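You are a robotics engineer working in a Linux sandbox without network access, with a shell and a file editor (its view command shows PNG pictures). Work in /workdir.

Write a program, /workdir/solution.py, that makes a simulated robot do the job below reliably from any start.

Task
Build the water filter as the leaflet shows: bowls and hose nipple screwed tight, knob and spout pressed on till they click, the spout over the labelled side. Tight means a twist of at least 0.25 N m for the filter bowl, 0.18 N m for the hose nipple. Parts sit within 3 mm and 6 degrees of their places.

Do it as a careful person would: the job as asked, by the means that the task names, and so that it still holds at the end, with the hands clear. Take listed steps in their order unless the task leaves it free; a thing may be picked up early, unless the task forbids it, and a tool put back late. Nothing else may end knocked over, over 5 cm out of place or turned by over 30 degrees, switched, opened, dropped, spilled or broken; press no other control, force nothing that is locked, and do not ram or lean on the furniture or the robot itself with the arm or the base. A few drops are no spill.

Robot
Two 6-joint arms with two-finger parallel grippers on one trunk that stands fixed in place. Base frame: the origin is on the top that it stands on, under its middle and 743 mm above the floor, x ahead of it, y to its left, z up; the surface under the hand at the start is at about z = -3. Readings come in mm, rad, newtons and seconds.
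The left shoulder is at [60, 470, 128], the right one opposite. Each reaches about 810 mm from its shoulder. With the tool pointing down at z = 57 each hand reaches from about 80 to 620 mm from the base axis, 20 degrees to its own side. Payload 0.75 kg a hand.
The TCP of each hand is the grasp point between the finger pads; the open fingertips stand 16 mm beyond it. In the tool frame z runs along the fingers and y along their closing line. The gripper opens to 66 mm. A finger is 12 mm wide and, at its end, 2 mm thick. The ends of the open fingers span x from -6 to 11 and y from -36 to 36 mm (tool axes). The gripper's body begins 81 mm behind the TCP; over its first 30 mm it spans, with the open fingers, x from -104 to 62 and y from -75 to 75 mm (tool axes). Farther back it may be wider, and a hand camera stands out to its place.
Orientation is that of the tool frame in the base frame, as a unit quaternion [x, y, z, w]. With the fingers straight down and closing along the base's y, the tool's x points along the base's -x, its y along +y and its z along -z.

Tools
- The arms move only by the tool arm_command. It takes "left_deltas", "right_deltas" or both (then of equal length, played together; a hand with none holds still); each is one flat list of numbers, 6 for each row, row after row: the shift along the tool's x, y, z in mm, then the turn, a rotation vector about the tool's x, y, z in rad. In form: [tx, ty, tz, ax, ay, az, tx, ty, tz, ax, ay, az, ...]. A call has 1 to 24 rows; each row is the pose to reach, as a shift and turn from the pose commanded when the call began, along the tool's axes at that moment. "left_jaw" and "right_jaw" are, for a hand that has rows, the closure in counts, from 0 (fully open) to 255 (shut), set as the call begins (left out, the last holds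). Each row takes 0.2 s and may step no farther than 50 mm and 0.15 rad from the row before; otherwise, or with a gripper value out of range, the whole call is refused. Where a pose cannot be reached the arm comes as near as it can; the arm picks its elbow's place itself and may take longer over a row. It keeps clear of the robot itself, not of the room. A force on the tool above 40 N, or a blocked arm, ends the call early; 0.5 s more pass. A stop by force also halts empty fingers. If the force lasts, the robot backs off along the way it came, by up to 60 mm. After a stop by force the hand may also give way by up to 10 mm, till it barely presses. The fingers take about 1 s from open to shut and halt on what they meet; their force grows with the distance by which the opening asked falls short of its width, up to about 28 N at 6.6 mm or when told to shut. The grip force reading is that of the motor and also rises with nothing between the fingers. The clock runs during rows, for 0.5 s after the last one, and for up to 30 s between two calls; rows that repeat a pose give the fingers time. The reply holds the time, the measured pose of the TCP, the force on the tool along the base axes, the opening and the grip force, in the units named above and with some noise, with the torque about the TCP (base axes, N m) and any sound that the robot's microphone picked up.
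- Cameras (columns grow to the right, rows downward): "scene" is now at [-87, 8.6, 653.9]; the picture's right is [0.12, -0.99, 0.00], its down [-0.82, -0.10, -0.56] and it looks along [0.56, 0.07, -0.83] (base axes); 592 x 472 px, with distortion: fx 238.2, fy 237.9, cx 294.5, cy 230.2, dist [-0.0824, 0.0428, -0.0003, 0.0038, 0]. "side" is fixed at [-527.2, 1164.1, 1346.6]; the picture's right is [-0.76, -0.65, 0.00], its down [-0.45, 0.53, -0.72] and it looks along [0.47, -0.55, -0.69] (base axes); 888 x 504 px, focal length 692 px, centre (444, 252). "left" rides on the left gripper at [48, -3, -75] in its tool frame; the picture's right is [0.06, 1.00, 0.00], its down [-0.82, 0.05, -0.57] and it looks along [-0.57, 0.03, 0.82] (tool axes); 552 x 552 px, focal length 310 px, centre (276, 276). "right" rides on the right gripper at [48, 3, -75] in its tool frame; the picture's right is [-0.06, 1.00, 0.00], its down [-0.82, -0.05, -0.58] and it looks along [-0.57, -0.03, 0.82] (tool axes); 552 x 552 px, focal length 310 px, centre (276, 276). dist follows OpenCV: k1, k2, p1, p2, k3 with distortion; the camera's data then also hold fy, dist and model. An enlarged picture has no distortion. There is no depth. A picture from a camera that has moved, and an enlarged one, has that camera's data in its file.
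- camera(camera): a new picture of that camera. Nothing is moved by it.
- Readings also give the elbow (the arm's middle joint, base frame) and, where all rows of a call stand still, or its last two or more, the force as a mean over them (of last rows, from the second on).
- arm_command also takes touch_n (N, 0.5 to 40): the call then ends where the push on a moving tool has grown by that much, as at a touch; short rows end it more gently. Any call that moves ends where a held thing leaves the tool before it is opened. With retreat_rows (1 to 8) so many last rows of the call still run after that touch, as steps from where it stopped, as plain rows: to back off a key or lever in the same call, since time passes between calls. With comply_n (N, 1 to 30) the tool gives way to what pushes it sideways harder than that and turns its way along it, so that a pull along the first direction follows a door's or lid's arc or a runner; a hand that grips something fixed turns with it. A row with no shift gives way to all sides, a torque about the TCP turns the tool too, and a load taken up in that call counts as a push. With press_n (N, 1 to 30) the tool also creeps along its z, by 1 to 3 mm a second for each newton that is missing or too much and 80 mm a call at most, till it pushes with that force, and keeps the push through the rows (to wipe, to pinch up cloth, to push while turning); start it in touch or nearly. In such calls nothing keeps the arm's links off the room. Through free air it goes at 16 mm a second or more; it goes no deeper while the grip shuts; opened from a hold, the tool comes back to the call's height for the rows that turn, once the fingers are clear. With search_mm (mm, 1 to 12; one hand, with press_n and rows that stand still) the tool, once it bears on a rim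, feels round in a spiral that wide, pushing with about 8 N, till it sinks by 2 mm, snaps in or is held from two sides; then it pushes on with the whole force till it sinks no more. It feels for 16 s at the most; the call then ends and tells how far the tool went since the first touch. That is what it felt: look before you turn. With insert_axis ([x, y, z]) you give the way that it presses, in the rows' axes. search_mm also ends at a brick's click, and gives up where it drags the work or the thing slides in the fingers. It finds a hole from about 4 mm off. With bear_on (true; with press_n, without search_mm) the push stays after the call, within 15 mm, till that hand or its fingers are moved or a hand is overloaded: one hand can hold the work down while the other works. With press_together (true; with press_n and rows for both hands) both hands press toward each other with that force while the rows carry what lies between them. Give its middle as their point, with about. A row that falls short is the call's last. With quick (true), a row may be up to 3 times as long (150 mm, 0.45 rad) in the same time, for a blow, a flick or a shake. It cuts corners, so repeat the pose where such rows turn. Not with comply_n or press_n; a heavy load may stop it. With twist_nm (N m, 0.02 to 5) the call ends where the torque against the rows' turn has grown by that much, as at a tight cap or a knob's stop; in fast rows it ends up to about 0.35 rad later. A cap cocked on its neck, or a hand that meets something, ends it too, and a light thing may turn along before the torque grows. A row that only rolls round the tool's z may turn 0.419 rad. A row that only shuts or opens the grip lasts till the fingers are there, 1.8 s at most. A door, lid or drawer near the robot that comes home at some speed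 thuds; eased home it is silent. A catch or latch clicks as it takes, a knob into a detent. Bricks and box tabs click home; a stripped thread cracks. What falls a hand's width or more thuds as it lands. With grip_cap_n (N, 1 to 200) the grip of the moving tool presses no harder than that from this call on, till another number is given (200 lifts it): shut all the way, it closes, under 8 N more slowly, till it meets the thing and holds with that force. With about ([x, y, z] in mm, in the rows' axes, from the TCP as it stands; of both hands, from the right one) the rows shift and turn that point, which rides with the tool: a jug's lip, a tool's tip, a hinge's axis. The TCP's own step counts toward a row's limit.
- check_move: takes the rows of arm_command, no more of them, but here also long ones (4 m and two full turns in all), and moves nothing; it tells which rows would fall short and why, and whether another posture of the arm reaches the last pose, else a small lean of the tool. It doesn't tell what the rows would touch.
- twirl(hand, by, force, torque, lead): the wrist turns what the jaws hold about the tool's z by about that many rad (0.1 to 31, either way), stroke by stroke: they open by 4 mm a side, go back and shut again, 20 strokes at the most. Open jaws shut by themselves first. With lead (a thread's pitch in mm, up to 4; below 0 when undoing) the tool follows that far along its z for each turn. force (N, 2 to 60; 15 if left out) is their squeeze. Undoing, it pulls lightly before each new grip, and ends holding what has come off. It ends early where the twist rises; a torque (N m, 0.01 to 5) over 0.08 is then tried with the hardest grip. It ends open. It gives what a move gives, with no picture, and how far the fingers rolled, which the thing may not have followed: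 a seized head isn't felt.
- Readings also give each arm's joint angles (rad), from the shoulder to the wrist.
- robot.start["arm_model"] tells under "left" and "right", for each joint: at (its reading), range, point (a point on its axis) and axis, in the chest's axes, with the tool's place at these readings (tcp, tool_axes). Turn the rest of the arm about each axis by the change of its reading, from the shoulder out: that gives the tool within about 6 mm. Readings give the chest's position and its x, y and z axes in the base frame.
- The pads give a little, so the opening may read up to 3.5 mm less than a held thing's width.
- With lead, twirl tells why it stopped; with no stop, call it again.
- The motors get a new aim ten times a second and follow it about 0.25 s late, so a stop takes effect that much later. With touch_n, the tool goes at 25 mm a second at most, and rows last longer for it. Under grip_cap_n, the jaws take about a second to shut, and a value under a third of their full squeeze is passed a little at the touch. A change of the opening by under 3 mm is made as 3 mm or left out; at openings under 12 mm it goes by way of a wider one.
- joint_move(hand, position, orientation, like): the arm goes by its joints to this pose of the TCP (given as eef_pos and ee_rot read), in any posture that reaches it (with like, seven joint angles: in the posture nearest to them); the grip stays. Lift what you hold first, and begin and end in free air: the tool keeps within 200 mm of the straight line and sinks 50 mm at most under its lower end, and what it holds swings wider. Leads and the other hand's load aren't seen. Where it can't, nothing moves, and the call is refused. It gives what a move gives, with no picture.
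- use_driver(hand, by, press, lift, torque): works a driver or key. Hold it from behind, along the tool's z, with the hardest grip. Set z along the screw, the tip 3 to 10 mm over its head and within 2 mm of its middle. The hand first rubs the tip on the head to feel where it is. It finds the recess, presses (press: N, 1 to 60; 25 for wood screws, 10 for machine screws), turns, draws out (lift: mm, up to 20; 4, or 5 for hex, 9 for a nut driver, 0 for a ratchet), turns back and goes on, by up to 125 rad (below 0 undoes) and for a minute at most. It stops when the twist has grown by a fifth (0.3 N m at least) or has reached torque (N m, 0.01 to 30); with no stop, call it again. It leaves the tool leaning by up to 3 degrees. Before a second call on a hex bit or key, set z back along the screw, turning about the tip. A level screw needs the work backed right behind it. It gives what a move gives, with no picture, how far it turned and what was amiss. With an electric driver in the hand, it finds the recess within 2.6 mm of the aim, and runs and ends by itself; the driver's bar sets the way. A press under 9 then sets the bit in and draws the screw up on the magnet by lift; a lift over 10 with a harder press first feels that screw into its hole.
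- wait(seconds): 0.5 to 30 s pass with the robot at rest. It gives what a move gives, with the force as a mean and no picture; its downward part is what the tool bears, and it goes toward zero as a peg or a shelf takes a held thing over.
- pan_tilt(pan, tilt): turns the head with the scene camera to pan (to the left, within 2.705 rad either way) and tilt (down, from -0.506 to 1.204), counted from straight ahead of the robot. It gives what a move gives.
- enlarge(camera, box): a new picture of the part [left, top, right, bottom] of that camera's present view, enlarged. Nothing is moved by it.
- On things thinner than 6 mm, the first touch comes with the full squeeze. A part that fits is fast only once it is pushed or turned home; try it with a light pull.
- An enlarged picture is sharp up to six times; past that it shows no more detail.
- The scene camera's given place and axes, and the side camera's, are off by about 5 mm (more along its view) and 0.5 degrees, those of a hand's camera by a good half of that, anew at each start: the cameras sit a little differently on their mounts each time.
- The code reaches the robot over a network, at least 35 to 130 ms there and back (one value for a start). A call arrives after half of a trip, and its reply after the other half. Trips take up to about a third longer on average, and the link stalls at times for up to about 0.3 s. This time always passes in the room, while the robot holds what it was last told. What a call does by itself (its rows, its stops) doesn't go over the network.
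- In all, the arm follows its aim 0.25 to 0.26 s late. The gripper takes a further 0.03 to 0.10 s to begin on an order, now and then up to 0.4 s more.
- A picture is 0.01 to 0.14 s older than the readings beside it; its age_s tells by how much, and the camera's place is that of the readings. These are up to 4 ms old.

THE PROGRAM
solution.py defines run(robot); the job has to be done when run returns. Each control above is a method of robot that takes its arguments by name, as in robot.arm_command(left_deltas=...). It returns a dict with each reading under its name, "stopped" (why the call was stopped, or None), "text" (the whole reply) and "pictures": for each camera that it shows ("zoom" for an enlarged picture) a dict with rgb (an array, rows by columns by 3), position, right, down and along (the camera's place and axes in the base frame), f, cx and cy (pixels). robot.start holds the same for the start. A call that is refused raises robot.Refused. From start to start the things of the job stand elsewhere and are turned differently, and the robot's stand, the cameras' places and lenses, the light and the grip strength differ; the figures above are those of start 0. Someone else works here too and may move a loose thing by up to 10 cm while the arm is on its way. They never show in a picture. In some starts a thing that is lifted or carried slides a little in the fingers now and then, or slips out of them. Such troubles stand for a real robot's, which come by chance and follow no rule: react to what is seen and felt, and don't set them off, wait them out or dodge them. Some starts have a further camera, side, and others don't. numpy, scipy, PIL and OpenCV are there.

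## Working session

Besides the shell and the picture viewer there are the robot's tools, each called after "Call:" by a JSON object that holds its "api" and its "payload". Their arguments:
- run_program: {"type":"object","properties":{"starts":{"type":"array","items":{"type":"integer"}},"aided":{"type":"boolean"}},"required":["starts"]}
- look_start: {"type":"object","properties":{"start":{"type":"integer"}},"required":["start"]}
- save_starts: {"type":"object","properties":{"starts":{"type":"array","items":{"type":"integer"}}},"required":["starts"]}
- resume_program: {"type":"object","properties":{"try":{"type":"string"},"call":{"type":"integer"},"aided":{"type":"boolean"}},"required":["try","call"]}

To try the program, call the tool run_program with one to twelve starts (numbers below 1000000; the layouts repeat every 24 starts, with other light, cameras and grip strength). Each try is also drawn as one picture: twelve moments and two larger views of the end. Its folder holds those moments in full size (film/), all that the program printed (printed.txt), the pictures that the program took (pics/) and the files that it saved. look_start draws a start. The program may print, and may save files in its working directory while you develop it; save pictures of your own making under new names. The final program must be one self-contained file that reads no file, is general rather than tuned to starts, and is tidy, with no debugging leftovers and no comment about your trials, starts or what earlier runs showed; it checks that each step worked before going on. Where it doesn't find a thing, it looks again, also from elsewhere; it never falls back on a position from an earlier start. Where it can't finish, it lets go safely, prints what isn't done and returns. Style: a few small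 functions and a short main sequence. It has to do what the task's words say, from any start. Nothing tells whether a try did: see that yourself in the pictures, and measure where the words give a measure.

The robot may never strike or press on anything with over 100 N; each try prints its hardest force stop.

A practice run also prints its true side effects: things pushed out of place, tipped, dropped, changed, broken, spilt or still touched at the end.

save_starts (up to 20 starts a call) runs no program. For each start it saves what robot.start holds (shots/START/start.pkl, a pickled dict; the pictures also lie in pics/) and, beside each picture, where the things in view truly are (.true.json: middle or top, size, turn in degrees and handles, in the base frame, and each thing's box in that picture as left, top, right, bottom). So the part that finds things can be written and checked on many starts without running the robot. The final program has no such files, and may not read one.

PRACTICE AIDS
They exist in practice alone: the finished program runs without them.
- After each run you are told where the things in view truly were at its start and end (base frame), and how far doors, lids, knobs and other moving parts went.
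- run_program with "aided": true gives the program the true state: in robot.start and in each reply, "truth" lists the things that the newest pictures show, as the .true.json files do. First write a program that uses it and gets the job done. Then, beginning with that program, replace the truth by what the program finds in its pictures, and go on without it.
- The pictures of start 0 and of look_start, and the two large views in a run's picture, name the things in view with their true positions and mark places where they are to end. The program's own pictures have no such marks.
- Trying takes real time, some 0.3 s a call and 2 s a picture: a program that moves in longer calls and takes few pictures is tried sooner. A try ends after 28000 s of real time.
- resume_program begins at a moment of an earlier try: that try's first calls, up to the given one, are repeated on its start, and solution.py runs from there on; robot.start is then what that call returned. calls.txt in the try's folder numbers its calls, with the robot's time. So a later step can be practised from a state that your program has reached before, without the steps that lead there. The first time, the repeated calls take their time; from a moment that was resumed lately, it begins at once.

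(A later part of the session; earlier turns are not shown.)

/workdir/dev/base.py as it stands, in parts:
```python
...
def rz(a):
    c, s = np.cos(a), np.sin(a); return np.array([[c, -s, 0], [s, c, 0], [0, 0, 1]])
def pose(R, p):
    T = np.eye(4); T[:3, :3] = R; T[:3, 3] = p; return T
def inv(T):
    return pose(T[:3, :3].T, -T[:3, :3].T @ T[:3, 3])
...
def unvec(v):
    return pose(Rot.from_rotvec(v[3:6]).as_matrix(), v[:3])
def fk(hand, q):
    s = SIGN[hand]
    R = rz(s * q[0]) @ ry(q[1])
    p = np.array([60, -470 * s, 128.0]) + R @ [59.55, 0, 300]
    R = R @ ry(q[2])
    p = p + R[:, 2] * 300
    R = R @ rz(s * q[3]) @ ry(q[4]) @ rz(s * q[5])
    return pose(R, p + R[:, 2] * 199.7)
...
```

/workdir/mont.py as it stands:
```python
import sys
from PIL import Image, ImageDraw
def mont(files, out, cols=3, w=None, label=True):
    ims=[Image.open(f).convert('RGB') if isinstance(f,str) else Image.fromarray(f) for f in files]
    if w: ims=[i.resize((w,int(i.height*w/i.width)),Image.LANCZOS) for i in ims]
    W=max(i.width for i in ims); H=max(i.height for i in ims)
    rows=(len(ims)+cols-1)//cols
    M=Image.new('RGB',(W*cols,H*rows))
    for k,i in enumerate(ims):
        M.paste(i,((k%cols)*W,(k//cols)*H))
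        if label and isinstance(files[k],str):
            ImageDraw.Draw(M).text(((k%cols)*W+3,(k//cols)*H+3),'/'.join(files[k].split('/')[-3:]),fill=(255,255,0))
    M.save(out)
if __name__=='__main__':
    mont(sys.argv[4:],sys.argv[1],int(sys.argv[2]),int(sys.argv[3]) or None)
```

View /workdir/tmp/a.png

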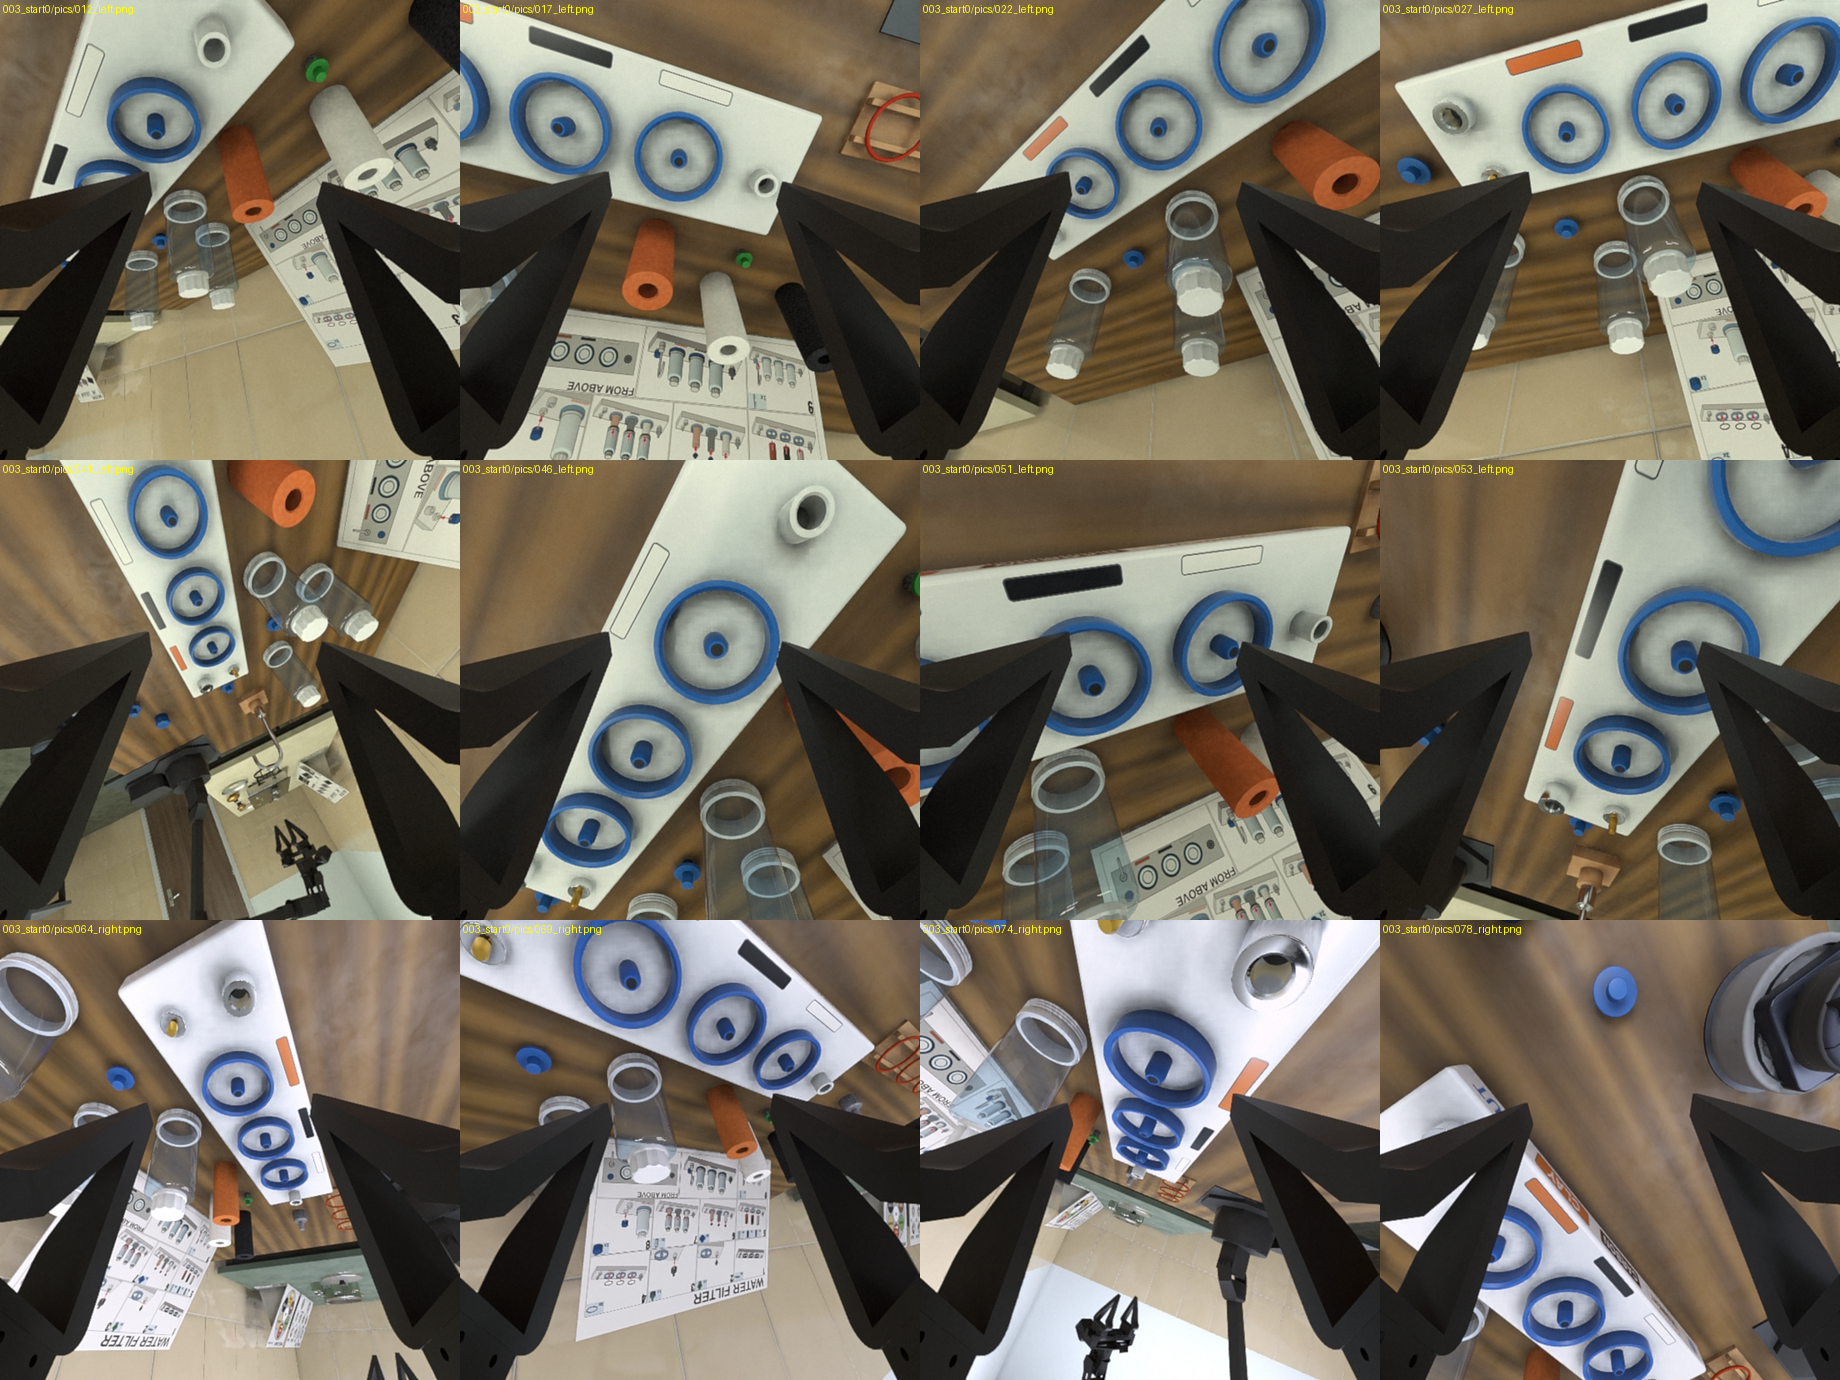

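View /workdir/tmp/b.png

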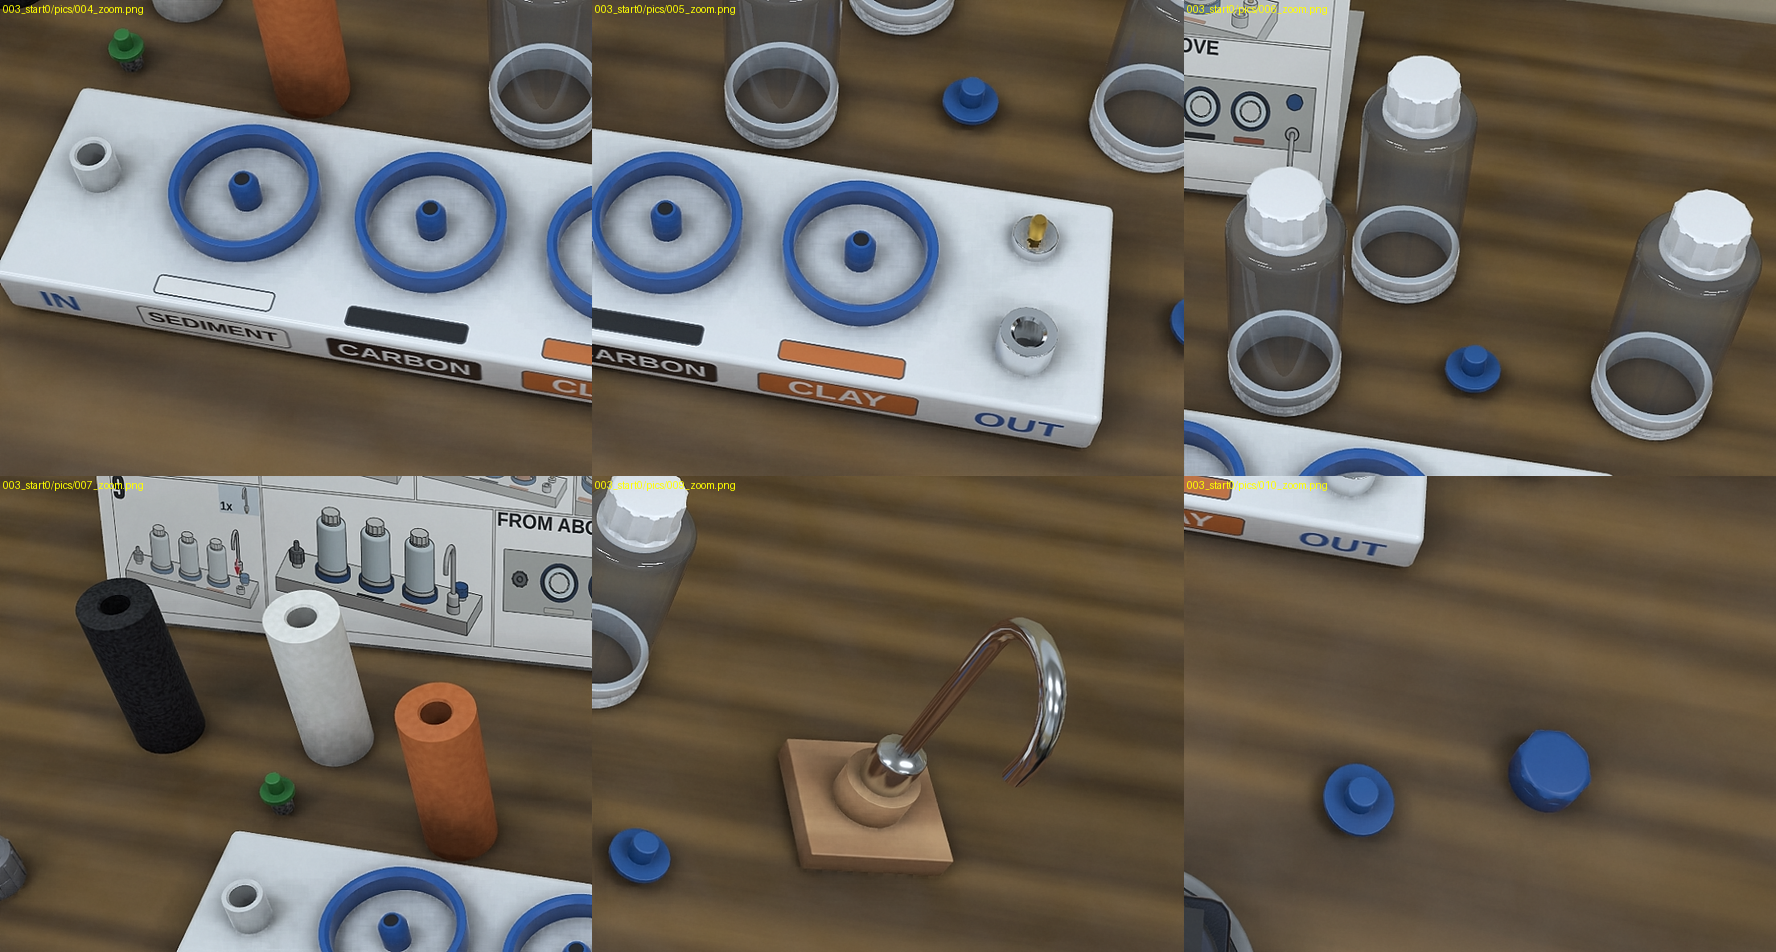

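```bash
cd /workdir; cat > dev/tools.py <<'EOF'
import glob, pickle, json, sys
import numpy as np, cv2
from PIL import Image
sys.path.insert(0,'/workdir/dev'); sys.path.insert(0,'/workdir')
from mont import mont
def load(run):
    d = glob.glob(f'/workdir/runs/{run:03d}_*')[0] if isinstance(run,int) else run
    log = pickle.load(open(d + '/log.pkl', 'rb'))
    files = sorted(glob.glob(d + '/pics/*.png'), key=lambda f: int(f.split('/')[-1].split('_')[0]))
    files = [f for f in files if not f.split('/')[-1].startswith('000_')]
    out = []; k = 0
    for e in log[1:]:
        for name, p in e['r']['pictures'].items():
            while k < len(files):
                j = json.load(open(files[k][:-3] + 'json')); k += 1
                if np.allclose(j['position'], p['position'], atol=0.11) and abs(j['cx']-p['cx'])<0.11: break
            else: continue
            p = dict(p); p['file'] = files[k-1]; p['cam'] = e['kw'].get('camera'); p['state'] = e['last']; p['n'] = e['n']; p['cmd']=e['cmd']; p['truth']=e['r'].get('truth'); p['kind']=name
            out.append(p)
    return log, out
def rgb(p): return np.array(Image.open(p['file']).convert('RGB'))
def camT(p):
    T = np.eye(4); R = np.c_[p['right'], p['down'], p['along']]; u, _, v = np.linalg.svd(R); T[:3, :3] = u @ v; T[:3, 3] = p['position']; return T
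def back(p, uv, z):
    T = camT(p); d = T[:3, :3] @ [(uv[0] - p['cx']) / p['f'], (uv[1] - p['cy']) / p['f'], 1]
    return T[:3, 3] + d * (z - T[2, 3]) / d[2]
EOF
python3 - <<'EOF'
import sys; sys.path.insert(0,'dev')
from tools import *
np.set_printoptions(precision=1,suppress=True)
log,P=load(3)
print(len(P),[(p['n'],p['file'][-12:-4]) for p in P[:12]])
a,b=P[1],P[2]
for z in (25,30,35):
  print(z,'corner bottom',back(b,(1090-592,446),-3),'corner top',back(b,(1100-592,417),z),back(b,(1113-592,207),z),back(a,(83,89),z),back(a,(0,270),z))
  print('rings',[back(p,uv,z+14) for p,uv in ((a,(244,186)),(a,(430,215)),(b,(860-592,246)))],'outer',back(b,(782-592,242),z+14),back(b,(938-592,250),z+14),'inner',back(b,(793-592,242),z+14))
  print('inlet',back(a,(91,155),z+20),'out',back(b,(1028-592,330),z+20),'stem',back(b,(1036-592,235),z+8))
  print('labels',back(a,(345,321),z),back(a,(469,326),z),back(a,(349,305),z),back(a,(466,344),z))
for p in P[8:10]+P[-2:]:
    h=p['cam']; s=p['state']
    from base import *
    T=pose(Rot.from_quat(s[h+'_ee_rot']).as_matrix(),s[h+'_eef_pos'])
    q=np.array(s[h+'_joint angles'])[[0,1,3,4,5,6]]
    print(h,np.round(inv(fk(h,q))@camT(p),4).tolist(),p['f'])
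EOF
```

```text
44 [(3, '03_scene'), (4, '004_zoom'), (5, '005_zoom'), (6, '006_zoom'), (7, '007_zoom'), (8, '008_zoom'), (9, '009_zoom'), (10, '010_zoom'), (12, '012_left'), (14, '015_left'), (16, '017_left'), (18, '020_left')]
25 corner bottom [ 217.4 -119.2   -3. ] corner top [ 220.3 -118.8   25. ] [ 344.6 -127.8   25. ] [373.1 322.2  25. ] [250.6 329.6  25. ]
rings [array([308.9, 209.9,  39. ]), array([302.2, 108. ,  39. ]), array([295.5,   5.3,  39. ])] outer [293.2  45.5  39. ] [297.8 -34.7  39. ] inner [293.9  39.9  39. ]
inlet [315.1 294.5  45. ] out [253.1 -80.4  45. ] stem [316.7 -85.6  33. ]
labels [241.9 143.4  25. ] [246.4  79.7  25. ] [251.3 143.2  25. ] [236.   79.8  25. ]
30 corner bottom [ 217.4 -119.2   -3. ] corner top [ 217.8 -117.8   30. ] [ 341.2 -126.7   30. ] [369.4 319.7  30. ] [247.9 327.   30. ]
rings [array([305.6, 208.3,  44. ]), array([299.1, 107.2,  44. ]), array([292.4,   5.3,  44. ])] outer [290.1  45.2  44. ] [294.7 -34.4  44. ] inner [290.8  39.6  44. ]
inlet [311.8 292.2  50. ] out [250.3 -79.7  50. ] stem [313.5 -84.9  38. ]
labels [239.2 142.3  30. ] [243.8  79.2  30. ] [248.6 142.1  30. ] [233.4  79.2  30. ]
35 corner bottom [ 217.4 -119.2   -3. ] corner top [ 215.4 -116.8   35. ] [ 337.8 -125.6   35. ] [365.8 317.2  35. ] [245.2 324.5  35. ]
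rings [array([302.4, 206.6,  49. ]), array([295.9, 106.4,  49. ]), array([289.3,   5.3,  49. ])] outer [287.   44.9  49. ] [291.5 -34.   49. ] inner [287.7  39.3  49. ]
inlet [308.5 289.8  55. ] out [247.5 -79.   55. ] stem [310.2 -84.1  43. ]
labels [236.6 141.3  35. ] [241.1  78.6  35. ] [246. 141.  35.] [230.9  78.6  35. ]
left [[0.0609, -0.8153, -0.5758, 47.3793], [0.9981, 0.0502, 0.0343, -4.109], [0.0009, -0.5769, 0.8168, -75.3087], [0.0, 0.0, 0.0, 1.0]] 309.5
left [[0.0606, -0.816, -0.5749, 47.6752], [0.9982, 0.0498, 0.0346, -3.8511], [0.0004, -0.5759, 0.8175, -75.1063], [0.0, 0.0, 0.0, 1.0]] 309.5
right [[-0.0618, -0.8159, -0.5749, 47.9939], [0.9981, -0.0509, -0.035, 1.8137], [-0.0007, -0.576, 0.8175, -75.9348], [0.0, 0.0, 0.0, 1.0]] 309.5
right [[-0.062, -0.816, -0.5747, 47.8106], [0.9981, -0.0517, -0.0342, 1.951], [-0.0018, -0.5757, 0.8176, -75.3642], [0.0, 0.0, 0.0, 1.0]] 309.5
```

```bash
cd /workdir; cat > dev/ba1.py <<'EOF'
import sys; sys.path.insert(0,'/workdir/dev')
from tools import *
from base import *
from scipy.optimize import least_squares
from scipy.sparse import lil_matrix
def sample(img, uv):
    return cv2.remap(img, uv[..., 0].astype(np.float32), uv[..., 1].astype(np.float32), cv2.INTER_LINEAR, borderMode=cv2.BORDER_REPLICATE)
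def proj(p, T, X):
    Y = (X - T[:3, 3]) @ T[:3, :3]
    z=np.maximum(Y[:, 2:],1)
    return Y[:, :2] / z * p['f'] + [p['cx']-.5, p['cy']-.5]
names = 'Ro Ri H floor rs hs x0 x1 y0 y1 lx0 lx1 ly rt ring_x'.split()
g0 = np.array([40, 34.5, 15, 0, 7.3, 20, -66, 58, -224, 223, -62, -52, 32, 5.5,0.])
PITCH = 101.5
th = np.arange(60) * 2 * np.pi / 60
C = np.c_[np.cos(th), np.sin(th), 0 * th]; TT = np.c_[-np.sin(th), np.cos(th), 0 * th]
def model(g):
    G = dict(zip(names, g)); P = []; N = []; K = []; ch = []
    def circ(c, r, z, out, kind, chan, st=1):
        P.append((C * r + [c[0], c[1], z])[::st]); N.append(out * C[::st]); K.extend([kind] * len(C[::st])); ch.extend([chan] * len(C[::st]))
    for y in (PITCH, 0, -PITCH):
        circ((0, y), G['Ro'], G['H'], 1, 0, 0); circ((0, y), G['Ro'], 0, 1, 1, 0)
        circ((0, y), G['Ri'], G['H'], -1, 0, 0); circ((0, y), G['Ri'], G['floor'], -1, 1, 0)
        circ((0, y), G['rs'], G['floor'], 1, 2, 0, 3); circ((0, y), G['rt'], G['hs'], 1, 3, 0, 3)
    def seg(a, b, n, out, kind, chan):
        t = (np.arange(n) + .5)[:, None] / n
        P.append(np.array(a) * (1 - t) + np.array(b) * t); N.append(np.tile(out, (n, 1))); K.extend([kind] * n); ch.extend([chan] * n)
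    x0, x1, y0, y1 = G['x0'], G['x1'], G['y0'], G['y1']
    seg((x0, y0 + 8, 0), (x0, y1 - 8, 0), 50, (-1, 0, 0), 0, 1); seg((x1, y0 + 8, 0), (x1, y1 - 8, 0), 50, (1, 0, 0), 0, 1)
    seg((x0 + 8, y0, 0), (x1 - 8, y0, 0), 16, (0, -1, 0), 0, 1); seg((x0 + 8, y1, 0), (x1 - 8, y1, 0), 16, (0, 1, 0), 0, 1)
    for y in (0, -PITCH):
        a, b, l = G['lx0'], G['lx1'], G['ly']
        seg((a, y - l + 4, 0), (a, y + l - 4, 0), 12, (-1, 0, 0), 4, 2); seg((b, y - l + 4, 0), (b, y + l - 4, 0), 12, (1, 0, 0), 4, 2)
        seg((a + 3, y - l, 0), (b - 3, y - l, 0), 3, (0, -1, 0), 4, 2); seg((a + 3, y + l, 0), (b - 3, y + l, 0), 3, (0, 1, 0), 4, 2)
    return np.vstack(P), np.vstack(N).astype(float), np.array(K), np.array(ch)
def chans(p):
    if 'ch' not in p:
        im = rgb(p).astype(np.float32); r, g, b = im[..., 0], im[..., 1], im[..., 2]
        p['ch'] = [cv2.GaussianBlur(x, (0, 0), .7) for x in (-r if False else (b - r) * 1.0 , b * .7, -b * .7)]
        p['dark'] = cv2.dilate((im.max(2) < 45).astype(np.uint8), np.ones((7, 7))).astype(np.float32)
    return p['ch']
def visible(p, T, g):
    P, N, K, ch = model(g); v = T[:3, 3] - P; v /= np.linalg.norm(v, axis=1)[:, None]
    face = (N * v).sum(1)
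    ok = np.where(K == 0, face < -0.03, np.where((K == 1) | (K == 2), face > 0.05, np.where(K == 3, face < -0.1, True)))
    ok &= np.where((K == 2) | (K == 3), v[:, 2] > 0.75, True)
    uv = proj(p, T, P); tang = np.cross([0, 0, 1], N); d = proj(p, T, P + tang * .1) - uv
    n = np.c_[d[:, 1], -d[:, 0]]; n /= np.linalg.norm(n, axis=1)[:, None] + 1e-9
    n *= np.sign(((proj(p, T, P + N * .1) - uv) * n).sum(1))[:, None]
    h, w = chans(p)[0].shape
    ok &= (uv[:, 0] > 6) & (uv[:, 1] > 6) & (uv[:, 0] < w - 6) & (uv[:, 1] < h - 6) & (v[:, 2] > 0.35)
    return np.where(ok)[0], uv[ok], n[ok], ch[ok]
def edges(p, T, g, L):
    idx, uv, n, ch = visible(p, T, g); s = np.arange(-L - 1.5, L + 1.6, .5)
    pts = uv[:, None] + n[:, None] * s[None, :, None]
    prof = np.choose(ch[:, None], [sample(c, pts) for c in chans(p)])
    d = prof[:, :-4] - prof[:, 4:]; k = np.argmax(d[:, 1:-1], 1) + 1; i = np.arange(len(k))
    a, b, c = d[i, k - 1], d[i, k], d[i, k + 1]
    off = s[k + 2] + .5 * np.clip(.5 * (a - c) / np.minimum(a - 2 * b + c, -1e-6), -1, 1)
    e = uv + n * off[:, None]
    ok = (b > 18) & ((sample(p['dark'], e[:, None])[:, 0] < .1) | (ch == 2))
    return idx[ok], e[ok], n[ok]
def coarse(p, T, g):
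    best = (-1, None); cs = chans(p)
    gx = [cv2.GaussianBlur(cv2.Sobel(c, cv2.CV_32F, 1, 0) / 8, (0, 0), 1.5) for c in cs]; gy = [cv2.GaussianBlur(cv2.Sobel(c, cv2.CV_32F, 0, 1) / 8, (0, 0), 1.5) for c in cs]
    gx, gy = np.array(gx), np.array(gy)
    for roll in np.radians([-4, -2, 0, 2, 4]):
        for a in np.radians(np.arange(-7, 7.1, .5)):
            T1 = T @ unvec([0, 0, 0, a, 0, roll]); idx, uv, n, ch = visible(p, T1, g)
            if not len(idx): continue
            P = model(g)[0][idx]
            for b in np.radians(np.arange(-7, 7.1, .5)):
                T2 = T1 @ unvec([0, 0, 0, 0, b, 0]); u = np.clip(np.round(proj(p, T2, P)).astype(int), 0, 551)
                sc = np.clip(-(gx[ch, u[:, 1], u[:, 0]] * n[:, 0] + gy[ch, u[:, 1], u[:, 0]] * n[:, 1]), 0, 8).sum()
                if sc > best[0]: best = (sc, T2)
    return best[1]
def fit(p, T, g, Ls):
    for L in Ls:
        idx, e, n = edges(p, T, g, L); P = model(g)[0][idx]
        f = lambda x: np.r_[((proj(p, T @ unvec(x), P) - e) * n).sum(1), x[:3] / 30, x[3:] * 5]
        r = least_squares(f, np.zeros(6), loss='cauchy', f_scale=max(.4, L / 5), x_scale=[1, 1, 1, .005, .005, .005]); T = T @ unvec(r.x)
    return T, r.fun[:-6]
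def draw(p, T, g):
    im = rgb(p); idx, uv, n, ch = visible(p, T, g)
    for u in uv: cv2.circle(im, tuple(np.round(u * 16).astype(int)), 12, (255, 255, 0), -1, cv2.LINE_AA, 4)
    return im
if __name__ == '__main__':
    log, P = load(3); V = P[1:3] + P[8:]
    H = pose(rz(np.radians(-3.7)), [299, 107, 30]); g = g0.copy(); Ts = []
    for p in V:
        T = inv(H) @ camT(p)
        if p['cam'] != 'scene': T = coarse(p, T, g)
        T, r = fit(p, T, g, [10, 8, 6, 4, 3]); Ts.append(T)
    for L in (8, 6, 4, 3, 2):
        E = [edges(p, T, g, L) for p, T in zip(V, Ts)]
        def f(x):
            M = model(x[:len(g)])[0]
            return np.concatenate([((proj(p, T @ unvec(x[len(g) + 6 * i:len(g) + 6 * i + 6]), M[e[0]]) - e[1]) * e[2]).sum(1) for i, (p, T, e) in enumerate(zip(V, Ts, E))])
        S = lil_matrix((sum(len(e[0]) for e in E), len(g) + 6 * len(V))); k = 0
        for i, e in enumerate(E):
            S[k:k + len(e[0]), :len(g)] = 1; S[k:k + len(e[0]), len(g) + 6 * i:len(g) + 6 * i + 6] = 1; k += len(e[0])
        r = least_squares(f, np.r_[g, np.zeros(6 * len(V))], jac_sparsity=S, loss='cauchy', f_scale=L / 5, x_scale=np.r_[np.ones(len(g)), np.tile([1, 1, 1, .005, .005, .005], len(V))], max_nfev=25)
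        g = r.x[:len(g)]; Ts = [T @ unvec(r.x[len(g) + 6 * i:len(g) + 6 * i + 6]) for i, T in enumerate(Ts)]
        print(L, dict(zip(names, np.round(g, 2).tolist())), np.median(abs(r.fun)), len(r.fun))
    pickle.dump((g, Ts), open('/workdir/tmp/ba1.pkl', 'wb'))
    for p, T in zip(V, Ts):
        _, r = fit(p, T, g, [2]); d = H @ T; c = camT(p)
        print(p['file'][-13:], len(r), '%.2f' % np.median(abs(r)), d[:3, 3] - c[:3, 3], np.degrees(Rot.from_matrix(d[:3, :3] @ c[:3, :3].T).as_rotvec()))
    mont([draw(p, T, g) for p, T in list(zip(V, Ts))[0:24:4]], '/workdir/tmp/a.png', 3)
EOF
time python3 dev/ba1.py
```

```text
8 {'Ro': 38.7, 'Ri': 35.23, 'H': 15.32, 'floor': 0.75, 'rs': 7.36, 'hs': 19.94, 'x0': -67.94, 'x1': 57.49, 'y0': -224.33, 'y1': 222.69, 'lx0': -63.98, 'lx1': -52.54, 'ly': 31.38, 'rt': 5.68, 'ring_x': 0.0} 0.6280894157924528 14196
6 {'Ro': 38.86, 'Ri': 35.2, 'H': 14.99, 'floor': 0.34, 'rs': 7.32, 'hs': 19.84, 'x0': -68.68, 'x1': 57.27, 'y0': -224.56, 'y1': 222.49, 'lx0': -64.14, 'lx1': -52.74, 'ly': 31.31, 'rt': 5.64, 'ring_x': 0.0} 0.5664774516194826 14172
4 {'Ro': 38.96, 'Ri': 35.1, 'H': 14.7, 'floor': -0.11, 'rs': 7.18, 'hs': 19.76, 'x0': -68.87, 'x1': 57.23, 'y0': -224.72, 'y1': 222.37, 'lx0': -64.22, 'lx1': -52.83, 'ly': 31.29, 'rt': 5.62, 'ring_x': 0.0} 0.48966503338118583 13848
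3 {'Ro': 39.06, 'Ri': 35.05, 'H': 14.41, 'floor': -0.38, 'rs': 7.11, 'hs': 19.66, 'x0': -69.0, 'x1': 57.17, 'y0': -224.88, 'y1': 222.23, 'lx0': -64.31, 'lx1': -52.92, 'ly': 31.28, 'rt': 5.61, 'ring_x': 0.0} 0.4458478348698398 13648
2 {'Ro': 39.13, 'Ri': 35.01, 'H': 14.19, 'floor': -0.54, 'rs': 7.07, 'hs': 19.56, 'x0': -69.04, 'x1': 57.14, 'y0': -225.03, 'y1': 222.16, 'lx0': -64.37, 'lx1': -52.98, 'ly': 31.29, 'rt': 5.6, 'ring_x': 0.0} 0.4128488552123655 13451
/004_zoom.png 284 0.34 [3.72 1.96 0.33] [-0.15  0.29 -0.01]
/005_zoom.png 275 0.35 [7.88 3.28 4.29] [-0.26  0.75 -0.02]
/012_left.png 211 0.22 [-3.73 -2.27  7.77] [3.09 3.82 3.86]
/015_left.png 510 0.19 [-0.97  5.64  0.58] [1.24 2.74 2.19]
/017_left.png 358 0.26 [ 1.73 -3.27  1.33] [3.1  2.32 2.65]
/020_left.png 441 0.25 [ 2.04  7.67 -1.64] [1.94 3.15 2.21]
/022_left.png 441 0.22 [ 0.07  3.62 -1.7 ] [2.23 2.16 2.02]
/024_left.png 465 0.25 [-0.52  2.03 -2.62] [2.36 1.9  2.29]
/027_left.png 464 0.21 [ 0.3   2.31 -7.04] [2.59 1.13 2.23]
/029_left.png 457 0.23 [ 2.53  4.56 -4.57] [2.26 1.69 1.77]
/031_left.png 415 0.33 [-1.9   5.35  0.45] [2.64 2.92 3.36]
/034_left.png 307 0.33 [4.96 4.49 1.03] [2.19 3.95 2.53]
/036_left.png 299 0.34 [6.2  6.56 2.33] [2.46 3.61 2.16]
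/038_left.png 299 0.35 [6.14 5.64 2.71] [2.39 4.27 2.01]
/041_left.png 517 0.24 [ 0.6   4.87 -2.87] [1.21 3.36 1.58]
/043_left.png 163 0.24 [14.03 -7.8  13.82] [3.51 4.56 2.76]
/046_left.png 362 0.27 [1.43 6.25 1.33] [2.18 2.41 2.7 ]
/048_left.png 434 0.31 [ 0.4   9.89 -2.55] [1.61 2.81 2.44]
/051_left.png 217 0.27 [ 5.06  3.83 -0.51] [2.34 2.09 2.52]
/053_left.png 323 0.33 [0.76 6.04 0.3 ] [2.66 2.36 2.54]
/056_left.png 340 0.37 [-0.91  8.18 -3.66] [1.15 3.17 2.04]
/058_left.png 311 0.41 [-2.86  4.9  -0.77] [0.77 3.9  1.83]
064_right.png 450 0.27 [-0.67 -1.56 -3.82] [ 0.05 -1.87  2.98]
066_right.png 465 0.27 [-0.02 -0.21 -7.34] [ 0.18 -3.11  2.7 ]
069_right.png 338 0.28 [-3.91  0.7  -0.74] [-0.88 -1.85  2.5 ]
071_right.png 376 0.24 [-6.94 -2.46 -7.86] [ 1.35 -2.44  3.17]
074_right.png 256 0.34 [-1.51  0.08 -5.11] [-0.38 -3.35  2.85]
076_right.png 433 0.61 [-3.05  2.7  -6.79] [ 0.82 -2.22  3.24]
078_right.png 311 0.32 [-0.31  0.47  4.98] [0.42 0.23 2.73]
081_right.png 270 0.28 [-3.06  1.71  5.17] [-0.41  0.18  2.99]
083_right.png 177 0.34 [-2.42  1.28  1.18] [-0.93 -1.47  1.69]
086_right.png 328 0.36 [ 0.7  -1.89  1.14] [0.3  0.01 3.4 ]
088_right.png 466 0.22 [ 0.45 -2.39 -3.72] [-0.04 -1.51  3.02]
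090_right.png 429 0.21 [-0.77 -1.51 -2.46] [-0.28 -1.81  2.71]
093_right.png 160 0.17 [-3.36  9.16 30.02] [-2.99  1.25  1.29]
095_right.png 418 0.28 [ 0.88 -1.85 -4.6 ] [-0.14 -1.96  3.07]
097_right.png 342 0.22 [2.75 1.51 1.96] [-0.14 -0.8   2.99]
100_right.png 355 0.25 [ 1.45  0.   -1.36] [ 0.07 -1.94  3.04]
real	0m22.071s
user	0m28.112s
sys	0m0.474s
```

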